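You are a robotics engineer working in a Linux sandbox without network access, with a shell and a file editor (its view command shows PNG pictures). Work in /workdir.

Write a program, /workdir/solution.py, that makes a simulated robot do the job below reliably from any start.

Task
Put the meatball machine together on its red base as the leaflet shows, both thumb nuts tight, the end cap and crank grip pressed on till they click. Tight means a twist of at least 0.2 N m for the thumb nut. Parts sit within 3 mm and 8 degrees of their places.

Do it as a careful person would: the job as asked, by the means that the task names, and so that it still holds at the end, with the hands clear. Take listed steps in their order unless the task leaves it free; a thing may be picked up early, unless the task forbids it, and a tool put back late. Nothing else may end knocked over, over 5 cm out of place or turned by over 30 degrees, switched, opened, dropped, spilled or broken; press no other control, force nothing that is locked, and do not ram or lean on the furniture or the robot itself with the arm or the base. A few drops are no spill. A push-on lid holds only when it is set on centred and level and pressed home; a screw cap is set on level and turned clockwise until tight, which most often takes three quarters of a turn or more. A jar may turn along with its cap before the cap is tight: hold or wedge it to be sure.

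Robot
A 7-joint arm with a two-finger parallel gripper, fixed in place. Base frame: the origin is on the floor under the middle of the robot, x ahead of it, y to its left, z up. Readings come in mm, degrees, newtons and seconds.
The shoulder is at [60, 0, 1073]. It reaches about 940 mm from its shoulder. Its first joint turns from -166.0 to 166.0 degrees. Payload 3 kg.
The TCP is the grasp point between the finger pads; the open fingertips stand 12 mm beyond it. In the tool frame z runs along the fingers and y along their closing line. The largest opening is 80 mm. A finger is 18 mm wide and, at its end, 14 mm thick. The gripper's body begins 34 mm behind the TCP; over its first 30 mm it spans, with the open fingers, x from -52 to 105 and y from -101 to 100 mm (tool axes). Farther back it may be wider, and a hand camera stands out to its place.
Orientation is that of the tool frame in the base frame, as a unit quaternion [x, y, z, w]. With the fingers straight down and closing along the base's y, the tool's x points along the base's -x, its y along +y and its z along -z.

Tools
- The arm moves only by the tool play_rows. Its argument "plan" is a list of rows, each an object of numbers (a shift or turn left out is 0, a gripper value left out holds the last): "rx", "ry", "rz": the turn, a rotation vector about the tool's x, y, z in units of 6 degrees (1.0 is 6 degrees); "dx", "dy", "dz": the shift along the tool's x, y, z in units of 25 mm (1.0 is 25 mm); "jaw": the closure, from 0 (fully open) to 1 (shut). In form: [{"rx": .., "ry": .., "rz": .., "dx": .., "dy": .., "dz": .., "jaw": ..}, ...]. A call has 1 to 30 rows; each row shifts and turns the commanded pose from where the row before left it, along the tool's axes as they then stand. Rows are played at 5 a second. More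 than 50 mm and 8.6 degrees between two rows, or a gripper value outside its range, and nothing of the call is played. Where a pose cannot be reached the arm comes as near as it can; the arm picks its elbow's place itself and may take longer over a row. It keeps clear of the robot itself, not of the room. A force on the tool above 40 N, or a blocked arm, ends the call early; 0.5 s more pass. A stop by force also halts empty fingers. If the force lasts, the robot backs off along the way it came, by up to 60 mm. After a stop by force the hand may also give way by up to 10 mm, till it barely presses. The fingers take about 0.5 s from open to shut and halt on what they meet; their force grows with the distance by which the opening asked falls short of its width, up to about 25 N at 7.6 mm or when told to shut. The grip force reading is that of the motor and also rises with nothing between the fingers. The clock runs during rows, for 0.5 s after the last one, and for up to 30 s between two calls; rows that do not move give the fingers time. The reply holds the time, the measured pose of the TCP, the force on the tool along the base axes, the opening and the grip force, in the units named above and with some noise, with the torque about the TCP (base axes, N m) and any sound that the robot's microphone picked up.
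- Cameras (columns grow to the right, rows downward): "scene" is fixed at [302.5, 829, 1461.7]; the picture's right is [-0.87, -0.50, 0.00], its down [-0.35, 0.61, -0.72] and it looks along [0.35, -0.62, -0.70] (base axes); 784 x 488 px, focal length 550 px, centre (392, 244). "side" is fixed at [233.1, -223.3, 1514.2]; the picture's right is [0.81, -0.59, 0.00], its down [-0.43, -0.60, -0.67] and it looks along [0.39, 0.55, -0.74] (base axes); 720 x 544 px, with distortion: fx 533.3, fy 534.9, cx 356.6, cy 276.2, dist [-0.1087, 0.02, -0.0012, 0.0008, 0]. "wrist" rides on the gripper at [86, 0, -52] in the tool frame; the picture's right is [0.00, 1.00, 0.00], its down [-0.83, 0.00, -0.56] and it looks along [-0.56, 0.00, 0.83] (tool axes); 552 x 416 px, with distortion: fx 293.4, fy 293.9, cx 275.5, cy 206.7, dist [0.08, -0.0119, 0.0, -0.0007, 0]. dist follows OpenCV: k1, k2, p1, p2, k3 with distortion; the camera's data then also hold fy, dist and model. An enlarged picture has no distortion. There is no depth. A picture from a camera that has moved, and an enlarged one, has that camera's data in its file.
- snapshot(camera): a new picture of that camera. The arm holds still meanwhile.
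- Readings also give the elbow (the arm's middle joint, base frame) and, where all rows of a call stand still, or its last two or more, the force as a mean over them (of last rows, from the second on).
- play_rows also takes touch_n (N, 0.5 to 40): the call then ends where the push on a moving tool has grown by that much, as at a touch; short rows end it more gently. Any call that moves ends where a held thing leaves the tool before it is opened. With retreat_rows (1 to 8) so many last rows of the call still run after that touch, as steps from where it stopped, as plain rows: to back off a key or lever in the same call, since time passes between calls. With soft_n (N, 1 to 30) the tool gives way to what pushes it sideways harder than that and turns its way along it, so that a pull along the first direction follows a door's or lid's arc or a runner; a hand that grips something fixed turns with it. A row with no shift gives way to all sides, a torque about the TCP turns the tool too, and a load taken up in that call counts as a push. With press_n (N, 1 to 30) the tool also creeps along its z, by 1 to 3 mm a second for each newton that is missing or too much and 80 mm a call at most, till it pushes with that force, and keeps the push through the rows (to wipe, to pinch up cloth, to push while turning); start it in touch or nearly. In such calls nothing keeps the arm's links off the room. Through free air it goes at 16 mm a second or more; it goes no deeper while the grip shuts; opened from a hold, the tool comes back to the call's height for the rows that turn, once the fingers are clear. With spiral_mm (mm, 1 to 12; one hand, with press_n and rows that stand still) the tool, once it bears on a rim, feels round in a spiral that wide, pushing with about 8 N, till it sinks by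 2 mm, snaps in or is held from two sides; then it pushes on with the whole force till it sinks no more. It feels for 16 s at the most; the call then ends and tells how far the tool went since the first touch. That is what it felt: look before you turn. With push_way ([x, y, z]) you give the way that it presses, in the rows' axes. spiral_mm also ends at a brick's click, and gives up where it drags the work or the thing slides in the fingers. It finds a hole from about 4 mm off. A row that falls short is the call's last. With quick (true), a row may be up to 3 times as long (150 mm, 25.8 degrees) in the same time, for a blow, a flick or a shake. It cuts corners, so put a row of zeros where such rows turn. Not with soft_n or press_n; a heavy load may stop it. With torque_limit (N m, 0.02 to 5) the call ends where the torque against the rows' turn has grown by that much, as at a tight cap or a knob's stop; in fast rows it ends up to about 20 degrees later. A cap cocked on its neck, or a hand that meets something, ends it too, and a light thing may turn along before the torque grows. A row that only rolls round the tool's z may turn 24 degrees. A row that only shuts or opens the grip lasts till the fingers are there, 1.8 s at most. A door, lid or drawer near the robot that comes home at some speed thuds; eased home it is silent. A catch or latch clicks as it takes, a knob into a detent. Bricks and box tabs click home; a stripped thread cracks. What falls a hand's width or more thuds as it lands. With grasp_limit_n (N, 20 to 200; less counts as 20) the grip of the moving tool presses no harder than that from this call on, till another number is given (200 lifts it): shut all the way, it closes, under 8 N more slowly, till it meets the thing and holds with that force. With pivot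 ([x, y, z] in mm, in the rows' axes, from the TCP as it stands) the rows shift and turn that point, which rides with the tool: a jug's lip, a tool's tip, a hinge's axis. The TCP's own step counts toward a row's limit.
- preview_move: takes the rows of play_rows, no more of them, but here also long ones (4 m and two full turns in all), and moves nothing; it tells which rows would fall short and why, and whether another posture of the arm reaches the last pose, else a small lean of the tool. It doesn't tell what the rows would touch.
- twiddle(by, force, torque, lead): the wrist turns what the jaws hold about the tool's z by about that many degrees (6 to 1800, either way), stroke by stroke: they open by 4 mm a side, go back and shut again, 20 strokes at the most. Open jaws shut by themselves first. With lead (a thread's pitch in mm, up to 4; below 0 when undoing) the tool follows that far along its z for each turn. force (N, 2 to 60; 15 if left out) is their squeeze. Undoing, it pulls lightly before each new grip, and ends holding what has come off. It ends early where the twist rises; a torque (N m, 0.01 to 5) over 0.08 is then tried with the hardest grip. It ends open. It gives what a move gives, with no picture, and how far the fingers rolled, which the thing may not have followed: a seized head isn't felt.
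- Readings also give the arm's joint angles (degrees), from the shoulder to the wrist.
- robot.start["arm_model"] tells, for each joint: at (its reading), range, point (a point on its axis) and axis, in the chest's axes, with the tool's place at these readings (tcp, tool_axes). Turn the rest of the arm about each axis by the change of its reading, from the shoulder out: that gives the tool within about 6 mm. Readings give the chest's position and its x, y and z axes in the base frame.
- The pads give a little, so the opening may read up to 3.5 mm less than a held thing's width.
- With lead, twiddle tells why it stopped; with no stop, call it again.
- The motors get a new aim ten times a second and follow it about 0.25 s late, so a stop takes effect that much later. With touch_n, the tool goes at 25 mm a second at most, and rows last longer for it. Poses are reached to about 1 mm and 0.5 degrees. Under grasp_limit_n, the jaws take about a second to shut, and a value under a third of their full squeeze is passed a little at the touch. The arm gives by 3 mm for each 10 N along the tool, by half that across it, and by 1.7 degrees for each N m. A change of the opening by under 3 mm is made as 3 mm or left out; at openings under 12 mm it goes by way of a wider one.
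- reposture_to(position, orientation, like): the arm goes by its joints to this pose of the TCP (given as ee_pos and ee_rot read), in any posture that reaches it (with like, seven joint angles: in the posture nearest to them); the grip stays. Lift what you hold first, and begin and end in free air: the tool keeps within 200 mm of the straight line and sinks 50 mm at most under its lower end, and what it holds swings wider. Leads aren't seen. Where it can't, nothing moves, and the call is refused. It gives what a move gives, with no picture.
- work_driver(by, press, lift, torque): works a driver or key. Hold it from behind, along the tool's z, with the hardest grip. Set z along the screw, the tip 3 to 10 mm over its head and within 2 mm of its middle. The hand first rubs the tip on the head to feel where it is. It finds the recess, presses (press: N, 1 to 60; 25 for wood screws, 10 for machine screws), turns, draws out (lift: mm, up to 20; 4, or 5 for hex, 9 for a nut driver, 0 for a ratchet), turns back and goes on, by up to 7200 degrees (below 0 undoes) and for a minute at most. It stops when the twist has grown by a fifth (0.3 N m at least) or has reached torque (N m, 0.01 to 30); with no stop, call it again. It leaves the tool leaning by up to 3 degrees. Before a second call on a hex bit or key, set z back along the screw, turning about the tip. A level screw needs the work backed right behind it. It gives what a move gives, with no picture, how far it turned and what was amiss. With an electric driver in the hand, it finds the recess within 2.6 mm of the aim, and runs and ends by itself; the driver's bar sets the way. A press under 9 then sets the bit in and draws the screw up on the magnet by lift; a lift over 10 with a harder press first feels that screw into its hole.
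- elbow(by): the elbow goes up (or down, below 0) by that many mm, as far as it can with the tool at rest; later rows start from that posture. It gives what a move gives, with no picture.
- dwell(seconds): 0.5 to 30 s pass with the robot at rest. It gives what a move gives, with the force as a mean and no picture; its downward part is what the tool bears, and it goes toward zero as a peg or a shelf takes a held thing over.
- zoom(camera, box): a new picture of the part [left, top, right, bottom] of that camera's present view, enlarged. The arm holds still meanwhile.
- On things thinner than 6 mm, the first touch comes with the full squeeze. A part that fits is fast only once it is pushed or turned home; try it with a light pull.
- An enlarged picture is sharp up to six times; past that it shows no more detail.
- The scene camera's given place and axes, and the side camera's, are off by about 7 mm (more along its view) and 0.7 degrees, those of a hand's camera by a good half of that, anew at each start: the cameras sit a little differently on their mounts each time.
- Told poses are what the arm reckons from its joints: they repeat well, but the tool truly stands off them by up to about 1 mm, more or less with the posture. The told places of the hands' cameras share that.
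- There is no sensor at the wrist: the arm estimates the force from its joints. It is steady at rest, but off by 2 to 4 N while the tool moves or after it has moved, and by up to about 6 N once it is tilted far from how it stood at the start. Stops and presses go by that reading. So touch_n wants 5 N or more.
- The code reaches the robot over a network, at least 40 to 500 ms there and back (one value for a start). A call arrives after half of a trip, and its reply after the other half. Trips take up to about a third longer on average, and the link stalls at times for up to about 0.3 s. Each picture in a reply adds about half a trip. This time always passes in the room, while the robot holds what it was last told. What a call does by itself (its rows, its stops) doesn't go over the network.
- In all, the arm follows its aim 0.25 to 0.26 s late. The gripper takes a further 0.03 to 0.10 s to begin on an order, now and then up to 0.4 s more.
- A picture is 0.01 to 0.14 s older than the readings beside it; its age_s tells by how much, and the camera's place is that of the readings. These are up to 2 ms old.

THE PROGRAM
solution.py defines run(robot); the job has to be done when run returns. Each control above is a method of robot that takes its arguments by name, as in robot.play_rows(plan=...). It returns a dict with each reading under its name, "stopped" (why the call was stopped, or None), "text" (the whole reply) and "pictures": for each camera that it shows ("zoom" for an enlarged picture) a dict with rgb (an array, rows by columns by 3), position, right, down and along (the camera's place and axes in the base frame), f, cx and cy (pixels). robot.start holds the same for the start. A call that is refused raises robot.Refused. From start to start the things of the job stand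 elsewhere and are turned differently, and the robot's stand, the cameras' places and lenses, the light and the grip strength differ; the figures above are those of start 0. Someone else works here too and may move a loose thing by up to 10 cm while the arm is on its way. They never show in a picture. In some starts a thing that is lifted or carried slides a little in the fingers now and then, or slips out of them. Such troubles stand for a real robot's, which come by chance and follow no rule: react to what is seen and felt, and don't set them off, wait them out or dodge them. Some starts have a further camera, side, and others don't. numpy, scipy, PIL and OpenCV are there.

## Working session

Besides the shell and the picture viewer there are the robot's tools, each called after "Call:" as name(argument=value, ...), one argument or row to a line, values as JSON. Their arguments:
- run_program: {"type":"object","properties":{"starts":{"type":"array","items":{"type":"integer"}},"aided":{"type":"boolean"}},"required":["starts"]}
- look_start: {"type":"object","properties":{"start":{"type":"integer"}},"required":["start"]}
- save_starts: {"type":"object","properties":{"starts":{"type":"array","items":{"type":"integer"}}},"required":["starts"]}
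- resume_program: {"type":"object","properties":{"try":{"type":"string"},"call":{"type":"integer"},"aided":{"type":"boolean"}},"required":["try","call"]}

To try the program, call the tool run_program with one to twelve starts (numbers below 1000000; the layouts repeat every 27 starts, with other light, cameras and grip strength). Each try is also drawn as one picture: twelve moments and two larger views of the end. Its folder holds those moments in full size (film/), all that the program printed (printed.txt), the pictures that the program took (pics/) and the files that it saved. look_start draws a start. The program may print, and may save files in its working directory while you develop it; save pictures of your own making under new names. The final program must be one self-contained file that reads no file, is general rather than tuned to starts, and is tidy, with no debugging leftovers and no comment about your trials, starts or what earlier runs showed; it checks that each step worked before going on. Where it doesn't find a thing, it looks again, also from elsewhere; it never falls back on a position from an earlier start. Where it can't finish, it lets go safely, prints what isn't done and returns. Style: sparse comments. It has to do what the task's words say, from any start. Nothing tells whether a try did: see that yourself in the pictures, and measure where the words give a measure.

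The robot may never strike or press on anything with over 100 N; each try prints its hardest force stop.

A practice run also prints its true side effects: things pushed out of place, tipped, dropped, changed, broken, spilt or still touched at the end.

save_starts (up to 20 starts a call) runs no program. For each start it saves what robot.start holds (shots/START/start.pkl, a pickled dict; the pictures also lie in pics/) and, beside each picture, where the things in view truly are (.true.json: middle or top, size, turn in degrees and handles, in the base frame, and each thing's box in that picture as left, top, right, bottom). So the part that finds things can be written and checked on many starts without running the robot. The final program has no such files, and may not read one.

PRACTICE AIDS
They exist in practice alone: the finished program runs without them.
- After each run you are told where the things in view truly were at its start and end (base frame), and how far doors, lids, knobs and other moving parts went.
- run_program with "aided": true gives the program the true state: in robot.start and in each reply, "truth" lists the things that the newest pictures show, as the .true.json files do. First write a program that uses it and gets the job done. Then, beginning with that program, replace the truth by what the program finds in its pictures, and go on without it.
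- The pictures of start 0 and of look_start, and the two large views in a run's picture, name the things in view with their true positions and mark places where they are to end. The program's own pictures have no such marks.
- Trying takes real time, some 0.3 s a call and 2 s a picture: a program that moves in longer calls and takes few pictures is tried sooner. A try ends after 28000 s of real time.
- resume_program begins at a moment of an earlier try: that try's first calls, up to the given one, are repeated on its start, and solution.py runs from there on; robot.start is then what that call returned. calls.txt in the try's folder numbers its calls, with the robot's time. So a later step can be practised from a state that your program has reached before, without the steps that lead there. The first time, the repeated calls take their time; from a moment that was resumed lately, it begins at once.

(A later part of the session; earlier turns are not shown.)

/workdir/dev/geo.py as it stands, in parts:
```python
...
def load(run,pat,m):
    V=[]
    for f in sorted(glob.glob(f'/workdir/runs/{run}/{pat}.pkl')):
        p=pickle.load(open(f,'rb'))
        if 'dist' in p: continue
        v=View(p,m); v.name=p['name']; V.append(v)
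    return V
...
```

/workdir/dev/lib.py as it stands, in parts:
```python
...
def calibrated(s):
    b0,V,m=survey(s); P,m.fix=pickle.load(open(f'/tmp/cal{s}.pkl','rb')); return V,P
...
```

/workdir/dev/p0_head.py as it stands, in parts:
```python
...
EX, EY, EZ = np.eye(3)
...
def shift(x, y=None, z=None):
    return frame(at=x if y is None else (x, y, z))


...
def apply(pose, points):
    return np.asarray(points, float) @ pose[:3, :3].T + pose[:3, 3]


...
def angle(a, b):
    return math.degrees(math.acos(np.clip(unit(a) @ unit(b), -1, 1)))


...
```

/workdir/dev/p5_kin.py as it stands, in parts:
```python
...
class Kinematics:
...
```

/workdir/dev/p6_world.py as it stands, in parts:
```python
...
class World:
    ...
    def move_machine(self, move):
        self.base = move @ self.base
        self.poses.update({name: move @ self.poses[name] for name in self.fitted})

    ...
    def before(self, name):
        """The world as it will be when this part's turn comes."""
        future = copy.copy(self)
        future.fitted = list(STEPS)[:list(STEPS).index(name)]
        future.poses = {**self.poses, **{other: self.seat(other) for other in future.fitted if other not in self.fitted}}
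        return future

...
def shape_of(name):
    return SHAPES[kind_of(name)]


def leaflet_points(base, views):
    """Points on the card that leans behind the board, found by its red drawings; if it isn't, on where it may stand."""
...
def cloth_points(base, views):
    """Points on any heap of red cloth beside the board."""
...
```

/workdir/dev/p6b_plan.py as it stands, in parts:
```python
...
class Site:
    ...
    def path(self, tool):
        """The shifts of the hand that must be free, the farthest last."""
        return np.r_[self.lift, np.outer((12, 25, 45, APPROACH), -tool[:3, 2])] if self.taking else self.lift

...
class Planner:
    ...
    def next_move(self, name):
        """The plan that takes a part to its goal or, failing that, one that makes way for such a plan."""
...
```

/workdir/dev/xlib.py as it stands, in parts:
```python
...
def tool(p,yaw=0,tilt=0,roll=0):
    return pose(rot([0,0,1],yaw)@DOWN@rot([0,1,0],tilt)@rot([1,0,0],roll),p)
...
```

```bash
cd /workdir; cat dev/t_plan.py; cat dev/lib.py; ls shots/1 shots/1/pics; ls /tmp/found* ; ls runs | tail -30
```

```text
from lib import *
for s in map(int,sys.argv[1:]):
    V,P=calibrated(s); b=P[0]; w=World(b); w.poses=pickle.load(open(f'/tmp/found{s}.pkl','rb')); w.clutter=np.r_[cloth_points(b,V[:6]),leaflet_points(b,V[:6])]
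    if 'feed spindle' not in w.poses: w.poses['feed spindle']=b@shift(-230,-35,0)
    K=Kinematics(pickle.load(open(f'/workdir/shots/{s}/start.pkl','rb'))); pl=Planner(w,K); o=f'{s}:'
    def show(p):
        g=p.grip.pose
        w.poses[p.name]=p.goal
        return f' {"" if p.final else "ASIDE-"}{p.name.split()[-1][:4]} {p.cost:.1f}/t{angle(g[:3,2],-EZ):.0f}'+('*' if p.lift[2]<49.9 else '')+(f'w{p.grip.width}' if p.grip.cost>4 else '')
    t0=time.time(); shut=pl.shut_in(); o+=str({k:round(float(v),1) for k,v in shut.items()})+'(%.0fs)'%(time.time()-t0)
    for n,(at,entry,_) in STEPS.items():
        t0=time.time(); goal=b@shift(at); top=max(apply(inv(b),w.cloud(w.loose())[:-len(w.clutter)])[:,2].max(),0)+12
        for m in list(shut):
            src=pl.source(m)
            if m==n: del shut[m]
            elif pl.hardship(src)<shut[m]-2 and (p:=pl.lay_aside(src)): o+=' EARLY'+show(p); del shut[m]
        for k in range(4):
            p=pl.next_move(n)
            if not p: o+=f' [{n} NONE]'; w.poses[n]=goal; break
            o+=show(p)
            if p.final: break
        if time.time()-t0>16: o+='(%.0fs)'%(time.time()-t0)
        w.fitted.append(n)
    print(o,flush=True)
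import pickle,glob,sys,time,json,os
for f in sorted(glob.glob('/workdir/dev/p[0-9]*.py')): exec(compile(open(f).read(),f,'exec'))
sys.path.insert(0,'/workdir/dev'); from mont import mont
np.set_printoptions(precision=2,suppress=True,linewidth=170)
def draw(v,items,step=1.5,col=(0,255,0)):
    S=2; im=cv2.resize(v.rgb,None,fx=S,fy=S,interpolation=cv2.INTER_CUBIC)
    for sh,T in items:
        for u in v.outline(sh,T,step)[1]: cv2.circle(im,tuple(np.round((u*S+.5)*4).astype(int).tolist()),4,col,-1,cv2.LINE_AA,2)
    return cv2.resize(im,None,fx=1/S,fy=1/S,interpolation=cv2.INTER_AREA)
def truth(s):
    T={}
    for f in glob.glob(f'/workdir/shots/{s}/pics/*.true.json'):
        for t in json.load(open(f))['things']: T[(t['name'],tuple(t['centre']))]=t
    return list(T.values())
def true_base(s):
    c=[t for t in truth(s) if t['name']=='carrier plate'][0]
    return shift(c['centre'][0],c['centre'][1],750)@turn(EZ,c['yaw'])@shift(0,107,0)
def mkview(d,mount):
    T=d['told']
    v=View(dict(rgb=d['rgb'],right=T[:3,0],down=T[:3,1],along=T[:3,2],position=T[:3,3],f=d['focal'][0],fy=d['focal'][1],cx=d['centre'][0],cy=d['centre'][1]),mount)
    v.blockers=[(fingers(round(d['width'])),d['tool'])]; v.tag=d['tag']; v.tool=d['tool']
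    return v
def survey(s):
    D=pickle.load(open(glob.glob(f'/workdir/runs/00[67]_start{s}/survey.pkl')[0],'rb'))
    m=Mount(); return D['base'],[mkview(d,m) for d in D['views']],m
def ringfit(shape,sets,slack=.5):
    """per lathe vertex: dr,dz"""
    R=[]
    for V,T in sets:
        for v in V:
            rows=v.evidence([(shape,T)],2.5)
            if len(rows)<5: continue
            st=descend(rows,rows[:,3:6],np.full(3,8.0),np.zeros(3),np.zeros(3),[.7,.5,.5])
            rows[:,7:11]-=(rows[:,3:6]@st)[:,None]
            rows[:,:3]=apply(inv(T),rows[:,:3]); rows[:,3:6]=rows[:,3:6]@T[:3,:3]; R.append(rows)
    R=np.concatenate(R)
    for so in (*shape.solids,*shape.holes):
        if isinstance(so,Lathe):
            d=R[:,:2]-so.at[:2]; r=np.hypot(*d.T)
            for r0,z0 in so.outline:
                k=(abs(r-r0)<.01)&(abs(R[:,2]-z0)<.01)
                if k.sum()<20: continue
                J=np.c_[np.sum(d[k]/r[k,None]*R[k,3:5],1),R[k,5]]
                st=descend(R[k],J,np.full(2,1.),np.zeros(2),np.zeros(2),np.geomspace(1.2,slack*.7,20))
                print(f'  at {so.at[0]:.0f} r {r0:.1f} z {z0:.1f} -> {r0+st[0]:.2f} {z0+st[1]:.2f} n {k.sum()} agree {agreement(R[k],J@st,slack).max(1).mean():.2f}')
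        elif isinstance(so,Block):
            for z0 in (so.lo[2],so.hi[2]):
                k=(abs(R[:,2]-z0)<.01)&np.all((R[:,:2]>so.lo[:2]-.01)&(R[:,:2]<so.hi[:2]+.01),1)&np.any((abs(R[:,:2]-so.lo[:2])<.01)|(abs(R[:,:2]-so.hi[:2])<.01),1)
                if k.sum()<20: continue
                J=np.c_[(abs(R[k,0]-so.lo[0])<.01)*R[k,3],(abs(R[k,0]-so.hi[0])<.01)*R[k,3],(abs(R[k,1]-so.lo[1])<.01)*R[k,4],(abs(R[k,1]-so.hi[1])<.01)*R[k,4],R[k,5]]
                st=descend(R[k],J,np.full(5,1.),np.zeros(5),np.zeros(5),np.geomspace(1.2,slack*.7,20))
                print('  block',so.lo,so.hi,'z',z0,'->',np.r_[so.lo[0],so.hi[0],so.lo[1],so.hi[1],z0]+st,k.sum(),f'{agreement(R[k],J@st,slack).max(1).mean():.2f}')
def calibrated(s):
    b0,V,m=survey(s); P,m.fix=pickle.load(open(f'/tmp/cal{s}.pkl','rb')); return V,P
def loadv(run,n):
    m=pickle.load(open(f'/workdir/runs/{run}/v{n:03d}.pkl','rb')); mt=Mount(); mt.fix=m['fix']
    m['rgb']=cv2.imdecode(m['png'],1); v=mkview(m,mt)
    w=World(m.get('board',m['base'])); w.base=m['base']; w.poses=dict(m['poses']); w.fitted=list(m['fitted'])
    if m['held']: v.blockers.append((shape_of(m['held'][0]),m['tool']@m['held'][1]))
    return v,w,m
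def mkjob(run,n):
    """a Job as it stood at picture n"""
    import re
    v,w,m=loadv(run,n); S=pickle.load(open(sorted(glob.glob(f'/workdir/runs/{run}/state*.pkl'))[0],'rb')); w.clutter=S['clutter']
    class R: start=S['start']
    job=Job(R); arm=job.arm; arm.world=w; arm.held=m['held']; arm.mount.fix=m['fix']
    arm.reading={**S['start'],'joint angles':m['q'],'width':m['width'],'ee_pos':m['tool'][:3,3],'ee_rot':Rotation.from_matrix(m['tool'][:3,:3]).as_quat()}; arm.aim=arm.pose
    return job,v,m
def vat(run,call):
    import re
    return [int(m[2]) for l in open(f'/workdir/runs/{run}/log.txt') if (m:=re.match(r'\[(\d+) .*picture v(\d+)',l)) and int(m[1])<=call][-1]
shots/1:
pics
start.pkl

shots/1/pics:
000_scene.json
000_scene.png
000_scene.true.json
000_side.json
000_side.png
000_side.true.json
000_wrist.json
000_wrist.png
000_wrist.true.json
/tmp/found0.pkl
/tmp/found1.pkl
/tmp/found10.pkl
/tmp/found11.pkl
/tmp/found12.pkl
/tmp/found13.pkl
/tmp/found2.pkl
/tmp/found3.pkl
/tmp/found4.pkl
/tmp/found5.pkl
/tmp/found6.pkl
/tmp/found7.pkl
/tmp/found8.pkl
/tmp/found9.pkl
008_start1
008_start4
008_start8
009_start5
009_start9
010_start5
011_start5
012_start5
013_start5
014_start5
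015_start5
016_start5
017_start5
018_start5
019_start27
019_start36
020_start29
020_start30
021_start31
021_start33
021_start34
021_start35
022_start37
022_start38
022_start39
022_start40
023_start54
023_start59
023_start63
023_start65
```

Call:
look_start(
  start=1,
)

```text
t: 0.0
ee_pos: [99.6, 518.4, 1052.7]
ee_rot: [0.0, 1.0, -0.001, 0.0]
ft_force: [0.0, 0.0, 0.0]
ft_torque: [0.0, 0.0, 0.0]
width: 80.0
grasp_force: 0.0
joint angles: [77.7, -3.5, 7.8, 125.5, 0.6, 58.1, 85.2]
elbow: [62.0, 63.0, 1392.8]
chest position: [-0.1, -0.1, 1073.1]
chest axes: [[1.0, 0.0, 0.0], [0.0, 1.0, 0.0], [0.0, 0.0, 1.0]]
pictures: runs/024_start1/pics/000_scene.png, runs/024_start1/pics/000_wrist.png, runs/024_start1/pics/000_side.png
```

View /workdir/runs/024_start1/pics/000_scene.png

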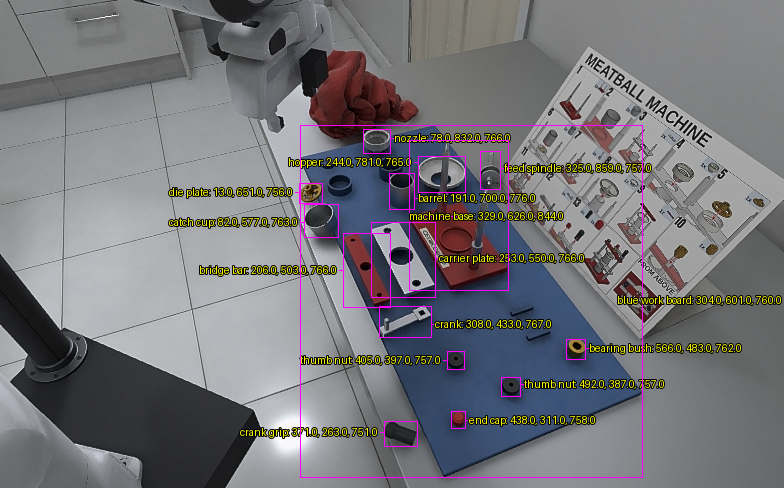

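View /workdir/runs/024_start1/pics/000_side.png

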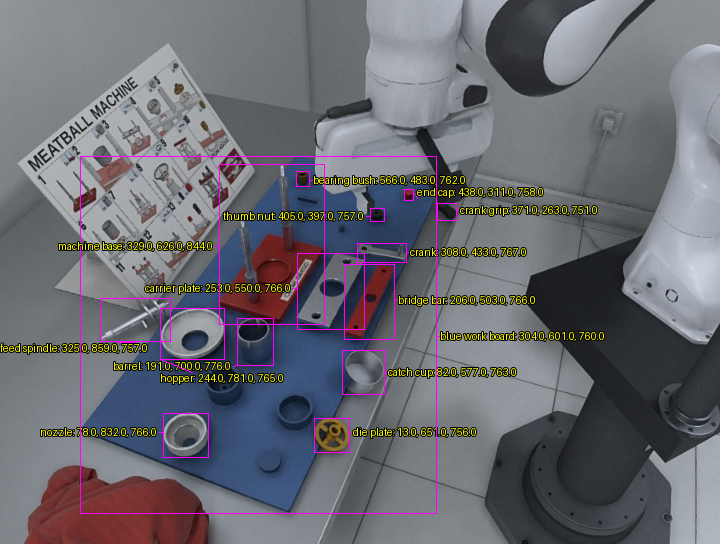

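```bash
cd /workdir; cat dev/p1_solids.py dev/p3_view.py
```

```text
# ---------------------------------------------------------------- solids

def within(points, lo, hi):
    for axis in (2, 0, 1):
        column = points[:, axis]
        points = points[(column > lo[axis]) & (column < hi[axis])]
    return points


def segment_points(a, b, step):
    a, b = np.asarray(a, float), np.asarray(b, float)
    n = max(1, round(np.linalg.norm(b - a) / step))
    return a + ((np.arange(n) + 0.5) / n)[:, None] * (b - a), np.tile(unit(b - a), (n, 1))


class Lathe:
    """A solid of revolution about z. Its (r, z) outline runs outward along the bottom, then up."""
    CELL, RIM = 0.1, 4

    def __init__(self, outline, at=(0, 0), smooth=()):
        self.outline, self.at, self.smooth = np.array(outline, float), np.array([*at, 0.0]), smooth
        self.radius, self.top = self.outline.max(0)
        self.bottom = self.outline[:, 1].min()
        self.lo = self.at + (-self.radius, -self.radius, self.bottom)
        self.hi = self.at + (self.radius, self.radius, self.top)
        self.corner = np.array([-self.radius - self.RIM, self.bottom - self.RIM])
        size = np.array([2 * self.radius, self.top - self.bottom]) + 2 * self.RIM
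        mask = np.zeros((size[::-1] / self.CELL).astype(int) + 1, np.uint8)
        for side in (1, -1):
            cv2.fillPoly(mask, [np.round((self.outline * (side, 1) - self.corner) / self.CELL).astype(np.int32)], 1)
        self.table = self.CELL * (cv2.distanceTransform(1 - mask, cv2.DIST_L2, 5)
                                  - np.maximum(cv2.distanceTransform(mask, cv2.DIST_L2, 5) - 1, 0))

    def distance(self, p):
        r, z = np.hypot(p[..., 0] - self.at[0], p[..., 1] - self.at[1]), p[..., 2]
        rc = np.minimum(r, self.radius + self.RIM - self.CELL)
        zc = np.clip(z, self.bottom - self.RIM, self.top + self.RIM - self.CELL)
        near = self.table[((zc - self.corner[1]) / self.CELL + 0.5).astype(int),
                          ((rc - self.corner[0]) / self.CELL + 0.5).astype(int)]
        return near + np.hypot(r - rc, z - zc)

    def creases(self, step):
        for i, (r, z) in enumerate(self.outline):
            if r > 0 and i not in self.smooth:
                a = np.linspace(0, 2 * np.pi, max(8, round(2 * np.pi * r / step)), endpoint=False)
                yield (self.at + np.c_[r * np.cos(a), r * np.sin(a), np.full(len(a), z)],
                       np.c_[-np.sin(a), np.cos(a), 0 * a])

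    def limbs(self, eye, step):
        x, y, height = eye - self.at
        for (r0, z0), (r1, z1) in zip(self.outline, np.roll(self.outline, -1, 0)):
            if z1 - z0 < max(0.5, step / 2):
                continue
            cosine = (r0 + (r0 - r1) / (z1 - z0) * (z0 - height)) / max(math.hypot(x, y), 1e-6)
            if abs(cosine) < 0.98:
                for side in (1, -1):
                    a = math.atan2(y, x) + side * math.acos(cosine)
                    c, s = math.cos(a), math.sin(a)
                    yield segment_points(self.at + (r0 * c, r0 * s, z0), self.at + (r1 * c, r1 * s, z1), step)


class Block:
    def __init__(self, lo, hi):
        self.lo, self.hi = np.array(lo, float), np.array(hi, float)

    def distance(self, p):
        d = np.abs(p - (self.lo + self.hi) / 2) - (self.hi - self.lo) / 2
        x, y, z = d[..., 0], d[..., 1], d[..., 2]
        outside = np.sqrt(np.maximum(x, 0) ** 2 + np.maximum(y, 0) ** 2 + np.maximum(z, 0) ** 2)
        return outside + np.minimum(np.maximum(np.maximum(x, y), z), 0)

    def creases(self, step):
        for axis in range(3):
            for picks in ((0, 0), (0, 1), (1, 0), (1, 1)):
                a = np.where(np.insert(picks, axis, 0), self.hi, self.lo)
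                yield segment_points(a, np.where(np.insert(picks, axis, 1), self.hi, self.lo), step)

    def limbs(self, eye, step):
        return ()


class Flight:
    """The right-handed blade of an auger."""

    def __init__(self, radius, start, pitch, turns, thickness, phase):
        self.radius, self.start, self.pitch, self.turns = radius, start, pitch, turns
        self.half, self.phase = thickness / 2, math.radians(phase)
        self.lo = np.array([-radius, -radius, start - self.half])
        self.hi = np.array([radius, radius, start + pitch * turns + self.half])

    def distance(self, p):
        share = (np.arctan2(p[..., 1], p[..., 0]) - self.phase) / (2 * np.pi) % 1
        lap = np.clip(np.round((p[..., 2] - self.start) / self.pitch - share), 0, np.floor(self.turns - share))
        off = np.abs(p[..., 2] - self.start - (lap + share) * self.pitch) - self.half
        out = np.hypot(p[..., 0], p[..., 1]) - self.radius
        return np.hypot(np.maximum(off, 0), np.maximum(out, 0)) + np.minimum(np.maximum(off, out), 0)

    def creases(self, step):
        t = np.linspace(1e-3, self.turns - 1e-3, round(2 * np.pi * self.radius * self.turns / step))
        a = 2 * np.pi * t + self.phase
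        along = unit(np.c_[-np.sin(a), np.cos(a), np.full(len(t), self.pitch / (2 * np.pi * self.radius))])
        for side in (self.half, -self.half):
            rim = np.c_[self.radius * np.cos(a), self.radius * np.sin(a), self.start + t * self.pitch + side]
            yield rim, along
            for end in rim[[0, -1]]:
                yield segment_points(end * (0, 0, 1), end, step)

    def limbs(self, eye, step):
        return ()


class Shape:
    def __init__(self, solids, holes=()):
        self.solids, self.holes = solids, holes
        self.lo = np.min([s.lo for s in solids], 0)
        self.hi = np.max([s.hi for s in solids], 0)
        self.middle = (self.lo + self.hi) / 2
        self.reach = np.linalg.norm(self.hi - self.lo) / 2
        self.cache = {}

    def distance(self, p):
        d = self.solids[0].distance(p)
        for solid in self.solids[1:]:
            d = np.minimum(d, solid.distance(p))
        for hole in self.holes:
            d = np.maximum(d, -hole.distance(p))
        return d

    def nearest(self, points, cap):
        """The least distance of some points from the solids, up to a cap."""
        points = within(points, self.lo - cap, self.hi + cap)
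        if self.holes or not len(points):
            return self.distance(points).min(initial=cap)
        for solid in self.solids:
            near = within(points, solid.lo - cap, solid.hi + cap)
            if len(near):
                cap = min(cap, solid.distance(near).min())
        return cap

    def normals(self, points):
        return unit(np.stack([self.distance(points + e) - self.distance(points - e) for e in 0.3 * np.eye(3)], -1))

    def skin(self):
        """Points all over the surface, about 3 mm apart and in no order."""
        if 'skin' not in self.cache:
            grids = [np.stack(np.meshgrid(*(np.linspace(a - 0.4, b + 0.4, int((b - a) / 3) + 2)
                                            for a, b in zip(s.lo, s.hi))), -1).reshape(-1, 3) for s in self.solids]
            points = np.concatenate([g[np.abs(s.distance(g)) < 1.8] for g, s in zip(grids, self.solids)])
            points -= self.normals(points) * self.distance(points)[:, None]
            self.cache['skin'] = np.random.default_rng(0).permutation(points[np.abs(self.distance(points)) < 0.3])
        return self.cache['skin']

    def on_skin(self, pieces):
        pieces = list(pieces) or [(np.zeros((0, 3)), np.zeros((0, 3)))]
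        points, tangents = (np.concatenate(c) for c in zip(*pieces))
        keep = np.abs(self.distance(points)) < 0.25
        return points[keep], tangents[keep]

    def edges(self, eye, step):
        """Points on the creases and on the limbs seen from the eye, with their tangents."""
        if step not in self.cache:
            self.cache[step] = self.on_skin(c for s in (*self.solids, *self.holes) for c in s.creases(step))
        limbs = self.on_skin(c for s in self.solids for c in s.limbs(eye, step))
        return (np.concatenate(c) for c in zip(self.cache[step], limbs))

    def sketch(self, way, count=64):
        """A fixed number of the edge points, and their tangents, that show from about this direction."""
        key = tuple(np.round(way * 5).astype(int))
        if key not in self.cache:
            eye = self.middle + 500 * unit(key)
            points, tangents = self.edges(eye, 1.0)
            keep = np.flatnonzero(np.abs(tangents @ unit(key)) < 0.95)[::max(1, len(points) // 500)]
            keep = keep[~self.hides(points[keep], eye)]
            self.cache[key] = np.array([points, tangents])[:, keep[np.linspace(0, len(keep) - 1, count).astype(int)]]
        return self.cache[key]

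    def hides(self, points, eye):
        """Which points have this shape between them and the eye."""
        rays = unit(eye - points)
        with np.errstate(divide='ignore', invalid='ignore'):
            ends = (np.array([self.lo, self.hi])[:, None] - points) / rays
        t = np.maximum(np.nanmax(ends.min(0), 1), 0.3)
        last = np.minimum(np.nanmin(ends.max(0), 1), np.linalg.norm(eye - points, axis=1))
        hidden = np.zeros(len(points), bool)
        live = np.flatnonzero(t < last)
        for i in range(60):
            if not len(live):
                break
            d = self.distance(points[live] + rays[live] * t[live, None])
            hidden[live] = d < -0.12
            t[live] += np.maximum(d, 0.5 + 0.08 * i)
            live = live[(d >= -0.12) & (t[live] < last[live])]
        return hidden


# ---------------------------------------------------------------- fitting shapes to pictures

class Mount:
    """How a camera really sits, relative to its told pose."""

    def __init__(self):
        self.fix = np.eye(4)


class View:
    def __init__(self, picture, mount):
        self.mount = mount
        axes = np.array([picture['right'], picture['down'], picture['along']], float).T
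        self.told = frame(Rotation.from_matrix(axes).as_matrix(), picture['position'])
        self.focal = np.array([picture['f'], picture.get('fy', picture['f'])], float)
        self.centre = np.array([picture['cx'], picture['cy']], float)
        self.rgb = np.ascontiguousarray(picture['rgb'][..., :3])
        if 'dist' in picture:
            matrix = np.array([[self.focal[0], 0, self.centre[0]], [0, self.focal[1], self.centre[1]], [0, 0, 1]])
            self.rgb = cv2.undistort(self.rgb, matrix, np.array(picture['dist'], float))
        self.size = np.array(self.rgb.shape[1::-1])
        self.blockers = []
        image = np.log(cv2.GaussianBlur(self.rgb.astype(np.float32), (0, 0), 0.8) + 25)
        self.slopes = [cv2.Sobel(image, -1, 1 - k, k, ksize=3) / 8 for k in (0, 1)]
        self.grain = max(0.002, float(np.percentile(np.linalg.norm(self.slopes[0], axis=2), 40)))

    @property
    def pose(self):
        return self.told @ self.mount.fix

    def project(self, points):
        q = apply(inv(self.pose), points)
        return q[..., :2] / np.maximum(q[..., 2:], 1) * self.focal + self.centre, q[..., 2]

    def inside(self, uv, margin=2):
        return np.all((uv > margin) & (uv < self.size - 1 - margin), -1)

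    def ray(self, uv):
        xy = (np.asarray(uv, float) - self.centre) / self.focal
        return np.concatenate([xy, np.ones_like(xy[..., :1])], -1) @ self.pose[:3, :3].T

    def onto(self, uv, height):
        rays = self.ray(uv)
        return self.pose[:3, 3] + rays * ((height - self.pose[2, 3]) / rays[..., 2:])

    def masked(self):
        """Which pixels the fingers cover."""
        mask = np.zeros(self.rgb.shape[:2], np.uint8)
        for shape, pose in self.blockers:
            for solid in shape.solids:
                uv = self.project(apply(pose, list(itertools.product(*zip(solid.lo, solid.hi)))))[0]
                cv2.fillConvexPoly(mask, cv2.convexHull(np.round(uv).astype(np.int32)), 1)
        return cv2.dilate(mask, np.ones((9, 9), np.uint8))

    def outline(self, shape, pose, step, blockers=()):
        """The visible edge points of a shape: in space, in the picture, and their normals there."""
        eye = self.pose[:3, 3]
        own_eye = apply(inv(pose), eye)
        points, tangents = shape.edges(own_eye, step)
        uv, depth = self.project(apply(pose, points))
        keep = np.flatnonzero(self.inside(uv) & (depth > 10))
        keep = keep[~shape.hides(points[keep], own_eye)]
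        points, tangents, uv = apply(pose, points[keep]), tangents[keep] @ pose[:3, :3].T, uv[keep]
        keep = np.linalg.norm(np.cross(tangents, unit(points - eye)), axis=1) > 0.3
        for other, where in (*blockers, *self.blockers):
            keep[keep] = ~other.hides(apply(inv(where), points[keep]), apply(inv(where), eye))
        points, uv = points[keep], uv[keep]
        along = unit(self.project(points + 0.1 * tangents[keep])[0] - uv)
        return points, uv, along[:, ::-1] * (1, -1)

    def contrast(self, uv, normals, offsets):
        """How sharply the picture changes across each edge, at some offsets along its normal."""
        at = (uv[:, None] + normals[:, None] * offsets[:, None]).astype(np.float32)
        gx, gy = (cv2.remap(s, at, None, cv2.INTER_LINEAR) for s in self.slopes)
        nx, ny = normals[:, 0, None, None], normals[:, 1, None, None]
        across = np.linalg.norm(gx * nx + gy * ny, axis=2)
        return np.maximum(across - np.linalg.norm(gx * ny - gy * nx, axis=2), 0)

    def match(self, uv, normals, reach):
        """For each edge point the offsets in pixels to the clearest edges near it, and their clearness."""
        stride = max(1.0, reach / 30)
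        offsets = np.arange(-math.ceil(reach / stride) - 1, math.ceil(reach / stride) + 2) * stride
        g = self.contrast(uv, normals, offsets)
        left, mid, right = g[:, :-2], g[:, 1:-1], g[:, 2:]
        clear = self.clearness(mid) * (mid >= left) * (mid > right)
        pick = np.arange(len(uv))[:, None], np.argsort(-clear, 1)[:, :4]
        nudge = 0.5 * (left[pick] - right[pick]) / np.minimum(left[pick] - 2 * mid[pick] + right[pick], -1e-9)
        return offsets[1:-1][pick[1]] + stride * np.clip(nudge, -0.5, 0.5), clear[pick]

    def clearness(self, contrast):
        return np.clip((contrast - 1.5 * self.grain) / (contrast + 3 * self.grain + 0.01), 0, 1)

    def evidence(self, items, reach, blockers=()):
        """Rows of: an edge point, the way in which it is measured, its length, and four misses in mm with their clearness."""
        rows = [np.zeros((0, 15))]
        for k, (shape, pose) in enumerate(items):
            step = float(np.clip(round(shape.reach / 14), 1, 3))
            points, uv, normals = self.outline(shape, pose, step, (*items[:k], *items[k + 1:], *blockers))
            if len(points):
                q = apply(inv(self.pose), points)
                scale = self.focal[0] / q[:, 2:]
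                offsets, clear = self.match(uv, normals, max(2.0, reach * np.median(scale)))
                ways = np.c_[normals, -np.sum(normals * q[:, :2], 1) / q[:, 2]] @ self.pose[:3, :3].T
                rows.append(np.c_[points, ways, np.full(len(q), step), offsets / scale, clear])
        return np.concatenate(rows)
```

```bash
cd /workdir; cat dev/p4b_fit.py dev/p4c_search.py; cat dev/sub.py dev/lg.sh
```

```text
def agreement(rows, moved, slack):
    """How well each edge point agrees with each of its matches, once it has moved so far along its way."""
    return rows[:, 11:15] / (1 + ((rows[:, 7:11] - moved[..., None]) / slack) ** 2) ** 2


def descend(rows, jac, prior, state, step, slacks):
    """Robust least squares for a step in the state, with the matches chosen anew in each round."""
    for slack in slacks:
        agree = agreement(rows, jac @ step, slack)
        pick = np.arange(len(rows)), agree.argmax(1)
        weight = agree[pick] * rows[:, 6] / (0.3 + 2 * slack ** 2)
        step = np.linalg.solve(np.diag(prior) + jac.T @ (jac * weight[:, None]),
                               jac.T @ (weight * rows[:, 7:11][pick]) - prior * state)
    return step


def sweep(rows, ways, spread, slack):
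    """The shift within twice the spread with which most edges agree."""
    keep = slice(None, None, len(rows) // 500 + 1)
    counts = np.minimum(2 * np.array(spread) // slack, 7).astype(int)
    shifts = np.array(list(itertools.product(*(np.arange(-n, n + 1) * 2 * s / max(n, 1) for n, s in zip(counts, spread)))))
    score = agreement(rows[keep].astype(np.float32), (shifts @ ways[keep].T).astype(np.float32), slack).max(2) @ rows[keep, 6]
    return shifts[np.argmax(score * (1 - 0.02 * np.sum((shifts / spread) ** 2, 1)))]


def fit(items, views, spread, blockers=(), axes=None, play=0.5, fine=0.35):
    """The move that lays the edges of some shapes, as one body, on those in the pictures.

    spread is the expected error, in degrees about and mm along the axes; each view may be off by play mm."""
    axes = items[0][1] @ shift(items[0][0].middle) if axes is None else axes
    prior = 1 / np.r_[np.radians(spread[:3]), spread[3:], [play] * (3 * len(views))] ** 2
    state, move = np.zeros(len(prior)), np.eye(4)
    coarse = max(1.0, 0.35 * max(spread[3:]))
    passes = ((2.5 * max(1.5, *spread[3:]), coarse, 0.7 * coarse), (2.5 * coarse, coarse, 1.5 * fine), (5 * fine, 2 * fine, fine))
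    for number, (reach, first, last) in enumerate(passes):
        found = [view.evidence([(shape, shift(off) @ move @ pose) for shape, pose in items], reach, blockers)
                 for view, off in zip(views, state[6:].reshape(-1, 3))]
        rows = np.concatenate(found)
        if len(rows) < 5:
            break
        ways, owner = rows[:, 3:6], np.repeat(np.eye(len(views)), [len(f) for f in found], 0)
        jac = np.c_[np.cross(rows[:, :3] - apply(move, axes[:3, 3]), ways) @ axes[:3, :3], ways @ axes[:3, :3],
                    (owner[:, :, None] * ways[:, None]).reshape(len(rows), -1)]
        step = np.zeros(len(prior))
        if number == 0:
            step[3:6] = sweep(rows, jac[:, 3:6], spread[3:], coarse)
        state += descend(rows, jac, prior, state, step, np.geomspace(first, last, 8))
        move = axes @ shift(state[3:6]) @ spin(state[:3]) @ inv(axes)
    return move


def calibrate(items, views, mount):
    """Fits the poses of some shapes together with the camera's seat on the hand."""
    poses = [pose for _, pose in items]
    first_view = 6 + 6 * len(items)
    prior = 1 / np.r_[[0.01] * 3, [5] * 3, ([0.1] * 3 + [30] * 3) * len(items), [0.35] * (3 * len(views))] ** 2
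    state = np.zeros(len(prior))
    for number, slack in enumerate((2, 1, 0.6, 0.4)):
        found, jacs = [], []
        for i, view in enumerate(views):
            off = shift(state[first_view + 3 * i:][:3])
            placed = [(shape, off @ pose) for (shape, _), pose in zip(items, poses)]
            move = np.eye(4)
            if number == 0:
                axes = frame(view.pose[:3, :3], poses[0][:3, 3])
                move = fit(placed, [view], (0.5, 0.5, 1, 5, 5, 2), axes=axes, fine=0.6)
            for k, (shape, pose) in enumerate(placed):
                rows = view.evidence([(shape, move @ pose)], 2.5 * slack, placed[:k] + placed[k + 1:])
                points, ways = rows[:, :3], rows[:, 3:6]
                if number == 0:
                    rows[:, 11:15] = agreement(rows, np.zeros(1), 0.7)
                    rows[:, 7:11] += np.sum(ways * (points - apply(inv(move), points)), 1, keepdims=True)
                seen, jac = ways @ view.pose[:3, :3], np.zeros((len(rows), len(prior)))
                jac[:, :6] = -np.c_[np.cross(apply(inv(view.pose), points), seen), seen]
                jac[:, 6 + 6 * k:12 + 6 * k] = np.c_[np.cross(points - pose[:3, 3], ways), ways]
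                jac[:, first_view + 3 * i:first_view + 3 * i + 3] = ways
                found.append(rows)
                jacs.append(jac)
        step = descend(np.concatenate(found), np.concatenate(jacs), prior, state, 0 * state,
                       np.geomspace(10 if number == 0 else slack, 0.6 * slack, 8))
        state += step
        mount.fix = mount.fix @ shift(step[3:6]) @ spin(step[:3])
        poses = [shift(d[3:]) @ about(pose[:3, 3], spin(d[:3])) @ pose
                 for pose, d in zip(poses, step[6:first_view].reshape(-1, 6))]
    return poses


def support(items, views, blockers=(), slack=1.0):
    """How much of some shapes' outline the pictures show: as a share, and the length in view in mm."""
    shown = length = 0
    for view in views:
        rows = view.evidence(items, 2 * slack, blockers)
        if len(rows) > 3:
            step = descend(rows, rows[:, 3:6], np.full(3, 4.0), np.zeros(3), np.zeros(3), [slack] * 3)
            shown += agreement(rows, rows[:, 3:6] @ step, slack).max(1) @ rows[:, 6]
            length += rows[:, 6].sum()
    return shown / max(length, 1), length


# ---------------------------------------------------------------- finding loose parts

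def has_colour(rgb, colour):
    red, brass, blue = tints(rgb)
    if colour == 'red':
        return red > 0.6
    if colour == 'brass':
        return (brass > 0.25) & (red < 0.6)
    plain = (red < 0.3) & (brass < 0.3) & (blue < 0.3)
    return plain & (rgb.max(-1) < 95) if colour == 'black' else plain


def colour_share(shape, pose, views, colour, blockers):
    shares = [np.ones(1, bool)]
    for view in views:
        eye, points = view.pose[:3, 3], shape.skin()[::len(shape.skin()) // 120 + 1]
        points = points[np.sum(shape.normals(points) * unit(apply(inv(pose), eye) - points), 1) > 0.4]
        points = apply(pose, points)
        for other, where in ((shape, pose), *blockers, *view.blockers):
            points = points[~other.hides(apply(inv(where), points), apply(inv(where), eye))]
        uv = view.project(points)[0]
        u, v = np.round(uv[view.inside(uv)]).astype(int).T
        shares.append(has_colour(view.rgb[v, u], colour))
    return np.concatenate(shares).mean()


def quality(kind, pose, views, blockers):
    """How well the pictures bear out that a part is there; about 0.6 when it is, under 0.35 when it isn't."""
    shape = SHAPES[kind]
    share, length = support([(shape, pose)], views, blockers)
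    tint = colour_share(shape, pose, views, COLOURS.get(kind, 'plain'), blockers)
    return share * min(1, tint / (0.15 if kind == 'barrel' else 0.4)) * length / (length + 0.3 * shape.reach)


def in_view(kind, pose, views, blockers):
    """Whether enough of a part's outline would be in the pictures to judge by."""
    return support([(SHAPES[kind], pose)], views, blockers)[1] > 7 * SHAPES[kind].reach


def polish(kind, start, views, blockers, spread=(8, 8, 8, 2, 2, 2)):
    """Fits a part. Returns the quality and the pose."""
    pose = fit([(SHAPES[kind], start)], views, spread, blockers) @ start
    return quality(kind, pose, views, blockers), pose


def twins(kind):
    """Turns after which a part looks much the same from afar."""
    turns = [turn(EX, 180)] * (kind not in REVERSIBLE) + [turn(axis, 12) for axis in (EX, EY, -EX, -EY)]
    if kind in ROUND and SHAPES[kind].reach < 22:
        turns += [turn(EZ, 137.5 * k) @ turn(EY, math.degrees(math.acos(1 - k / 20))) for k in range(1, 40)]
    return turns + [turn(EZ, roll) for roll in {'feed spindle': range(45, 360, 45), 'die plate': (30, 60)}.get(kind, ())]


def best_twin(kind, best, views, blockers, lead):
    """The best of a fit and the fits of its twins, which have to beat it by a lead."""
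    first, middle = best, SHAPES[kind].middle
    for twin in twins(kind) if best[0] > 0.2 else ():
        other = polish(kind, first[1] @ about(middle, twin), views, blockers, (12, 12, 12, 2, 2, 2))
        best = other if other[0] > max(best[0], first[0] + lead) else best
    return best if best is first else best_twin(kind, best, views, blockers, 0.02)


def levelled(kind, best, views, blockers):
    """A part that stands nearly level is taken to be level, unless the pictures speak against it."""
    worth, pose = best
    if angle(pose[:3, 2], EZ) > 10 or kind == 'feed spindle':
        return best
    level = about(apply(pose, SHAPES[kind].middle), swing(pose[:3, 2], EZ)) @ pose
    level = polish(kind, level, views, blockers, (0.02, 0.02, 2, 1.5, 1.5, 1.5))
    return level if level[0] > worth - 0.025 else best


class Chart:
    """A view's edges by direction, blurred, and without those of the things that are known."""
    BINS, GRID, PAD = 12, 1.5, 90

    def __init__(self, view, distance):
        self.view = view
        self.scale = min(1, distance / view.focal[0] / self.GRID)
        gx, gy = view.slopes
        a, b = np.sum(gx * gx - gy * gy, 2), np.sum(2 * gx * gy, 2)
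        power = np.hypot(a, b) + 1e-12
        clear = view.clearness(np.sqrt(power)) / power ** 2
        spread = cv2.getStructuringElement(cv2.MORPH_ELLIPSE, (2 * round(0.7 / self.scale) + 1,) * 2)
        maps = []
        for double in np.arange(self.BINS) * 2 * np.pi / self.BINS:
            along = np.maximum(a * math.cos(double) + b * math.sin(double), 0) ** 2 * clear
            small = cv2.resize(cv2.dilate(along, spread), None, fx=self.scale, fy=self.scale, interpolation=cv2.INTER_AREA)
            maps.append(cv2.GaussianBlur(small, (0, 0), 0.7))
        maps = np.array(maps)
        maps = np.maximum(maps - 0.7 * cv2.GaussianBlur(maps.mean(0), (0, 0), 4), 0)
        self.maps = np.pad((maps * 255).astype(np.uint8), ((0, 0), (self.PAD,) * 2, (self.PAD,) * 2))
        self.open = np.pad(1 - cv2.resize(view.masked(), maps.shape[:0:-1], interpolation=cv2.INTER_NEAREST), self.PAD)
        self.maps *= self.open
        self.coloured = self.maps

    def favour(self, colour):
        """Weighs the edges by whether that colour lies next to them."""
        mask = has_colour(self.view.rgb, colour).astype(np.float32)
        if colour == 'plain':
            mask += 0.5 * (tints(self.view.rgb)[2] >= 0.3)
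        mask = cv2.resize(mask, None, fx=self.scale, fy=self.scale, interpolation=cv2.INTER_AREA)
        self.coloured = (self.maps * np.pad(cv2.dilate(mask, np.ones((5, 5), np.uint8)), self.PAD)).astype(np.uint8)

    def pixels(self, points):
        return (self.view.project(points)[0] + 0.5) * self.scale - 0.5 + self.PAD

    def bins(self, along):
        return np.round(np.arctan2(along[..., 0], -along[..., 1]) / np.pi * self.BINS).astype(int) % self.BINS

    def cover(self, shape, pose, image):
        points = apply(pose, shape.skin())
        points = points[self.view.project(points)[1] > 10]
        if len(points):
            size = 2 * math.ceil(1.5 * self.scale * self.view.focal[0] / self.view.project(points)[1].min()) + 1
            u, v = np.clip(np.round(self.pixels(points)).astype(int), 0, np.array(image.shape[::-1]) - 1).T
            mask = np.zeros_like(image)
            mask[v, u] = 1
            image[cv2.dilate(mask, np.ones((size, size), np.uint8)) > 0] = 0

    def explain(self, shape, pose, solid=True):
        """Takes a thing's edges out, and dims what else its picture covers."""
        if solid:
            bare = np.ones_like(self.open)
            self.cover(shape, pose, bare)
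            self.maps[:, bare == 0] = self.maps[:, bare == 0] * 0.6
        _, uv, normals = self.view.outline(shape, pose, 1.5)
        for (u, v), k in zip(np.round(uv * self.scale).astype(int) + self.PAD, self.bins(normals[:, ::-1] * (1, -1))):
            self.maps[np.arange(k - 2, k + 3) % self.BINS, v - 2:v + 3, u - 2:u + 3] = 0

    def holds(self, places):
        middle = places.mean(0)
        u, v = np.round(self.pixels(middle)).astype(int)
        return (self.view.inside(self.view.project(middle)[0], 5 / self.scale) and self.open[v, u]
                and self.patch(places)[2].max() < 2 * self.PAD)

    def patch(self, places):
        uv = np.round(self.pixels(places)).astype(int)
        return uv, uv.min(0), np.ptp(uv, axis=0) + 1

    def busy(self, places):
        _, (u, v), (w, h) = self.patch(places)
        return np.count_nonzero(self.coloured[:, v:v + h, u:u + w].max(0) > 90)

    def scores(self, shape, rests, places):
        """For each way of resting and each place, how much of the shape's outline is there."""
        middle = places.mean(0)
        eyes = unit(self.view.pose[:3, 3] - middle) @ rests[:, :3, :3]
        sketch = np.array([shape.sketch(eye) for eye in eyes]) @ rests[:, None, :3, :3].transpose(0, 1, 3, 2)
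        points = sketch[:, 0] + rests[:, None, :3, 3] + middle
        at = self.pixels(points)
        bins = self.bins(self.pixels(points + 0.1 * sketch[:, 1]) - at)
        uv, corner, size = self.patch(places)
        windows = np.lib.stride_tricks.sliding_window_view(self.coloured, size[::-1], (1, 2))
        at = np.clip(np.round(at - self.pixels(middle) + corner).astype(int), 0, np.array(windows.shape[2:0:-1]) - 1)
        sums = np.array([windows[k, p[:, 1], p[:, 0]].sum(0, dtype=np.uint16).ravel() for k, p in zip(bins, at)])
        return sums[:, (uv - corner) @ (1, size[0])] * np.float32(1 / 255 / at.shape[1])


@functools.cache
def rests_of(kind, usual):
    """Ways in which a part may lie, as poses with its middle over the origin and its lowest point at zero."""
    shape, (tilts, rolls) = SHAPES[kind], RESTS[kind][not usual]
    rests = []
    for tilt, roll in itertools.product(tilts, rolls):
        if tilt == 0 and roll and kind not in FLAT:
            continue
        count = shape.reach * (math.sin(math.radians(tilt)) if kind in ROUND else 1)
        for yaw in np.linspace(0, 360, max(1, round(count)), endpoint=False):
            pose = turn(EZ, yaw) @ turn(EY, tilt) @ turn(EX if kind in FLAT else EZ, roll) @ shift(-shape.middle)
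            rests.append(shift(0, 0, -apply(pose, shape.skin())[:, 2].min()) @ pose)
    return np.array(rests)


def candidates(kind, rests, charts, cells, count):
    """The likeliest poses of a part in some cells, each given as the places in it."""
    found = []
    for chart in charts:
        chart.favour(COLOURS.get(kind, 'plain'))
    for places in cells:
        middle = places.mean(0)
        seeing = sorted((c for c in charts if c.holds(places)), key=lambda c: np.linalg.norm(c.view.pose[:3, 3] - middle))[:4]
        if sum(c.busy(places) > 15 for c in seeing) < max(2, len(seeing) - 1):
            continue
        for stance in np.unique(np.round(rests[:, 2, 2])):
            some = rests[np.round(rests[:, 2, 2]) == stance]
            score = sum(c.scores(SHAPES[kind], some, places) for c in seeing) / (len(seeing) + 0.3)
            rest, place = np.unravel_index(score.argmax(), score.shape)
            found.append((score[rest, place], shift(places[place]) @ some[rest]))
    return sorted(found, key=lambda f: -f[0])[:count]


def seek(world, names, views, cells):
    """Looks for parts, the plainest to see first, and enters those that are found in the world."""
    middle = np.mean([c[0] for c in cells], 0)
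    charts = [Chart(v, min(np.linalg.norm(v.pose[:3, 3] - middle), 1.2 * (v.pose[2, 3] - middle[2]))) for v in views]
    for chart in charts:
        chart.explain(BOARD, world.board, False)
        for shape, pose in world.things():
            chart.explain(shape, pose, shape is not HOLDERS)

    def possible(kind, pose):
        return world.has_room_for(SHAPES[kind], pose) and in_view(kind, pose, views, world.things())

    for usual, count, enough in ((True, 5, 0.45), (False, 8, 0.4), (False, 16, 0.33)):
        for name in sorted(names, key=lambda n: list(RESTS).index(kind_of(n))):
            if name in world.poses:
                continue
            kind, things = kind_of(name), world.things()
            rests = rests_of(kind, True) if usual else np.concatenate([rests_of(kind, True), rests_of(kind, False)])
            starts = [pose for _, pose in candidates(kind, rests, charts, cells, count)]
            starts += [world.board @ shift(HOMES[kind]) @ turn(EZ, roll) for roll in RESTS[kind][0][1] if kind in HOMES]
            if world.fitted and name == world.due():
                starts.append(shift(STEPS[name].proud * EZ) @ world.seat(name))
            tried = [polish(kind, pose, views, things) for pose in starts]
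            tried = [t for t in tried if possible(kind, t[1])]
            if tried:
                best = polish(kind, max(tried, key=lambda t: t[0])[1], views, things)
                worth, pose = levelled(kind, best_twin(kind, best, views, things, 0.005), views, things)
                if worth > enough and possible(kind, pose):
                    upturned = kind in REVERSIBLE and pose[2, 2] < -0.2
                    world.poses[name] = pose @ about(SHAPES[kind].middle, turn(EX, 180 * upturned))
                    for chart in charts:
                        chart.explain(SHAPES[kind], pose, True)


def cells_over(ground, lo, hi, heights=range(-10, 15, 4), size=60):
    block = np.array(list(itertools.product(*[np.arange(0, size, 2.5)] * 2, heights)))
    return [apply(ground, block + (x, y, 0)) for x in np.arange(lo[0], hi[0], size) for y in np.arange(lo[1], hi[1], size)]


def sub(f,a,b,n=1):
    f='/workdir/dev/'+f
    s=open(f).read(); assert s.count(a)>=1,(f,a); assert n==0 or s.count(a)==1,('many',f,a); open(f,'w').write(s.replace(a,b))
#!/bin/bash
# lg.sh run [from to]: short log; with a range of calls, the full one
f=/workdir/runs/$1/log.txt
if [ -n "$2" ]; then awk -F'[][ ]' -v a=$2 -v b=$3 '/^\[/ && $2>=a && $2<=b' $f | sed -e 's/{.stopped in row.*//' -e 's/np.float64//' -e 's/^\[\([0-9]*\) [^]]*\]/\1/' -e 's/  */ /g' -e 's/play_rows/pr/' -e 's/reposture_to 0 {}/rp/' -e "s/'//g" | cut -c1-${4:-170}
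else grep -E 'TAKE|TROUBLE in (advance|recover|set_up)|CRASH|LOOK|looked|LOWER|EASED|DROP|REFUSED|SET UP|SQUARED|heard' $f | sed -e 's/^\[\([0-9]*\) [^]]*\]/\1/' -e 's/  */ /g' -e 's/ q \[.*//' -e 's/play_rows.*{.heard.:/heard/' -e 's/LOWER short \([-0-9.]*\).*/L\1/' | cut -c1-150; fi
```

```bash
cd /workdir/dev; cp -r /workdir/dev /workdir/dev_bak2; cat > /tmp/e1.py <<'EOF'
import sys; sys.path.insert(0,'/workdir/dev')
from lib import *
s=1
V,P=calibrated(s); b=P[0]; w=World(b); w.poses=pickle.load(open(f'/tmp/found{s}.pkl','rb')); w.clutter=np.r_[cloth_points(b,V[:6]),leaflet_points(b,V[:6])]
K=Kinematics(pickle.load(open(f'/workdir/shots/{s}/start.pkl','rb')))
for n,T in w.poses.items(): print(n, apply(inv(b)@T,shape_of(n).middle), (inv(b)@T)[:3,2])
w0=w.before('feed spindle')
for x in map(float,sys.argv[1:]):
    w=copy.copy(w0); w.poses=dict(w0.poses); w.move_machine(shift(x*b[:3,0])); pl=Planner(w,K)
    for k in range(4):
        t0=time.time(); p=pl.next_move('feed spindle')
        if not p: print(x,'NONE',time.time()-t0); break
        print(x,p.name,p.final,'cost %.1f grip %.1f w %.1f pick %.1f tilt %.0f'%(p.cost,p.grip.cost,p.grip.width,p.pick.cost,angle(p.pick.tool[:3,2],-EZ)),p.pick.posture.round(),'%.0fs'%(time.time()-t0),flush=True)
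        w.poses[p.name]=p.goal
        if p.final: break
EOF
nproc; (timeout 550 python3 /tmp/e1.py 0 45 > /tmp/o1.txt &  timeout 550 python3 /tmp/e1.py 70 -105 > /tmp/o2.txt; wait); cat /tmp/o1.txt; tail -n +15 /tmp/o2.txt
```

```text
2
carrier plate [  -0.02 -107.14   15.17] [-0.  0.  1.]
bridge bar [   0.   -173.05   15.3 ] [-0.   -0.03  1.  ]
hopper [-169.97   49.79   15.8 ] [-0. -0.  1.]
die plate [-241.37 -205.76    4.91] [-0.01 -0.33  0.94]
nozzle [-322.9   -31.15   16.09] [-0. -0.  1.]
barrel [-150.18  -45.09   26.54] [-0. -0.  1.]
catch cup [-139.68 -208.89   13.1 ] [-0.   -0.3   0.96]
bearing bush [268.71  67.21  10.99] [-0. -0.  1.]
thumb nut 1 [283.63 -53.15   6.8 ] [-0. -0.  1.]
thumb nut 2 [ 215.58 -108.05    6.89] [-0. -0.  1.]
end cap [ 299.83 -145.24    7.53] [-0. -0.  1.]
crank grip [ 286.24 -226.88    0.62] [-0.65 -0.76  0.05]
crank [ 121.   -150.78   16.59] [-0. -0.  1.]
feed spindle [-167.77  162.72    6.91] [-0.84  0.53 -0.05]
0.0 NONE 5.289968013763428
45.0 hopper False cost 1.8 grip 1.7 w 4.0 pick 0.1 tilt 0 [ 80.  63.  -0.  49.  -0.  68. -10.] 3s
45.0 feed spindle False cost 17.7 grip 11.0 w 51.0 pick 3.5 tilt 33 [ 102.   67.  -38.   72.   31.   23. -174.] 5s
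45.0 feed spindle True cost 14.7 grip 3.4 w 12.0 pick 2.6 tilt 21 [ 97.  55. -36.  81.  61.  51.  96.] 3s
70.0 hopper False cost 1.8 grip 1.7 w 4.0 pick 0.1 tilt 0 [ 80.  63.  -0.  49.  -0.  68. -10.] 4s
70.0 feed spindle False cost 15.4 grip 11.0 w 51.0 pick 1.6 tilt 33 [  86.   60.  -16.   74.  -11.   20. -150.] 5s
70.0 feed spindle True cost 12.8 grip 3.4 w 12.0 pick 1.3 tilt 21 [ 79.  46. -11.  87.  39.  39. 104.] 3s
-105.0 NONE 2.3713126182556152
```

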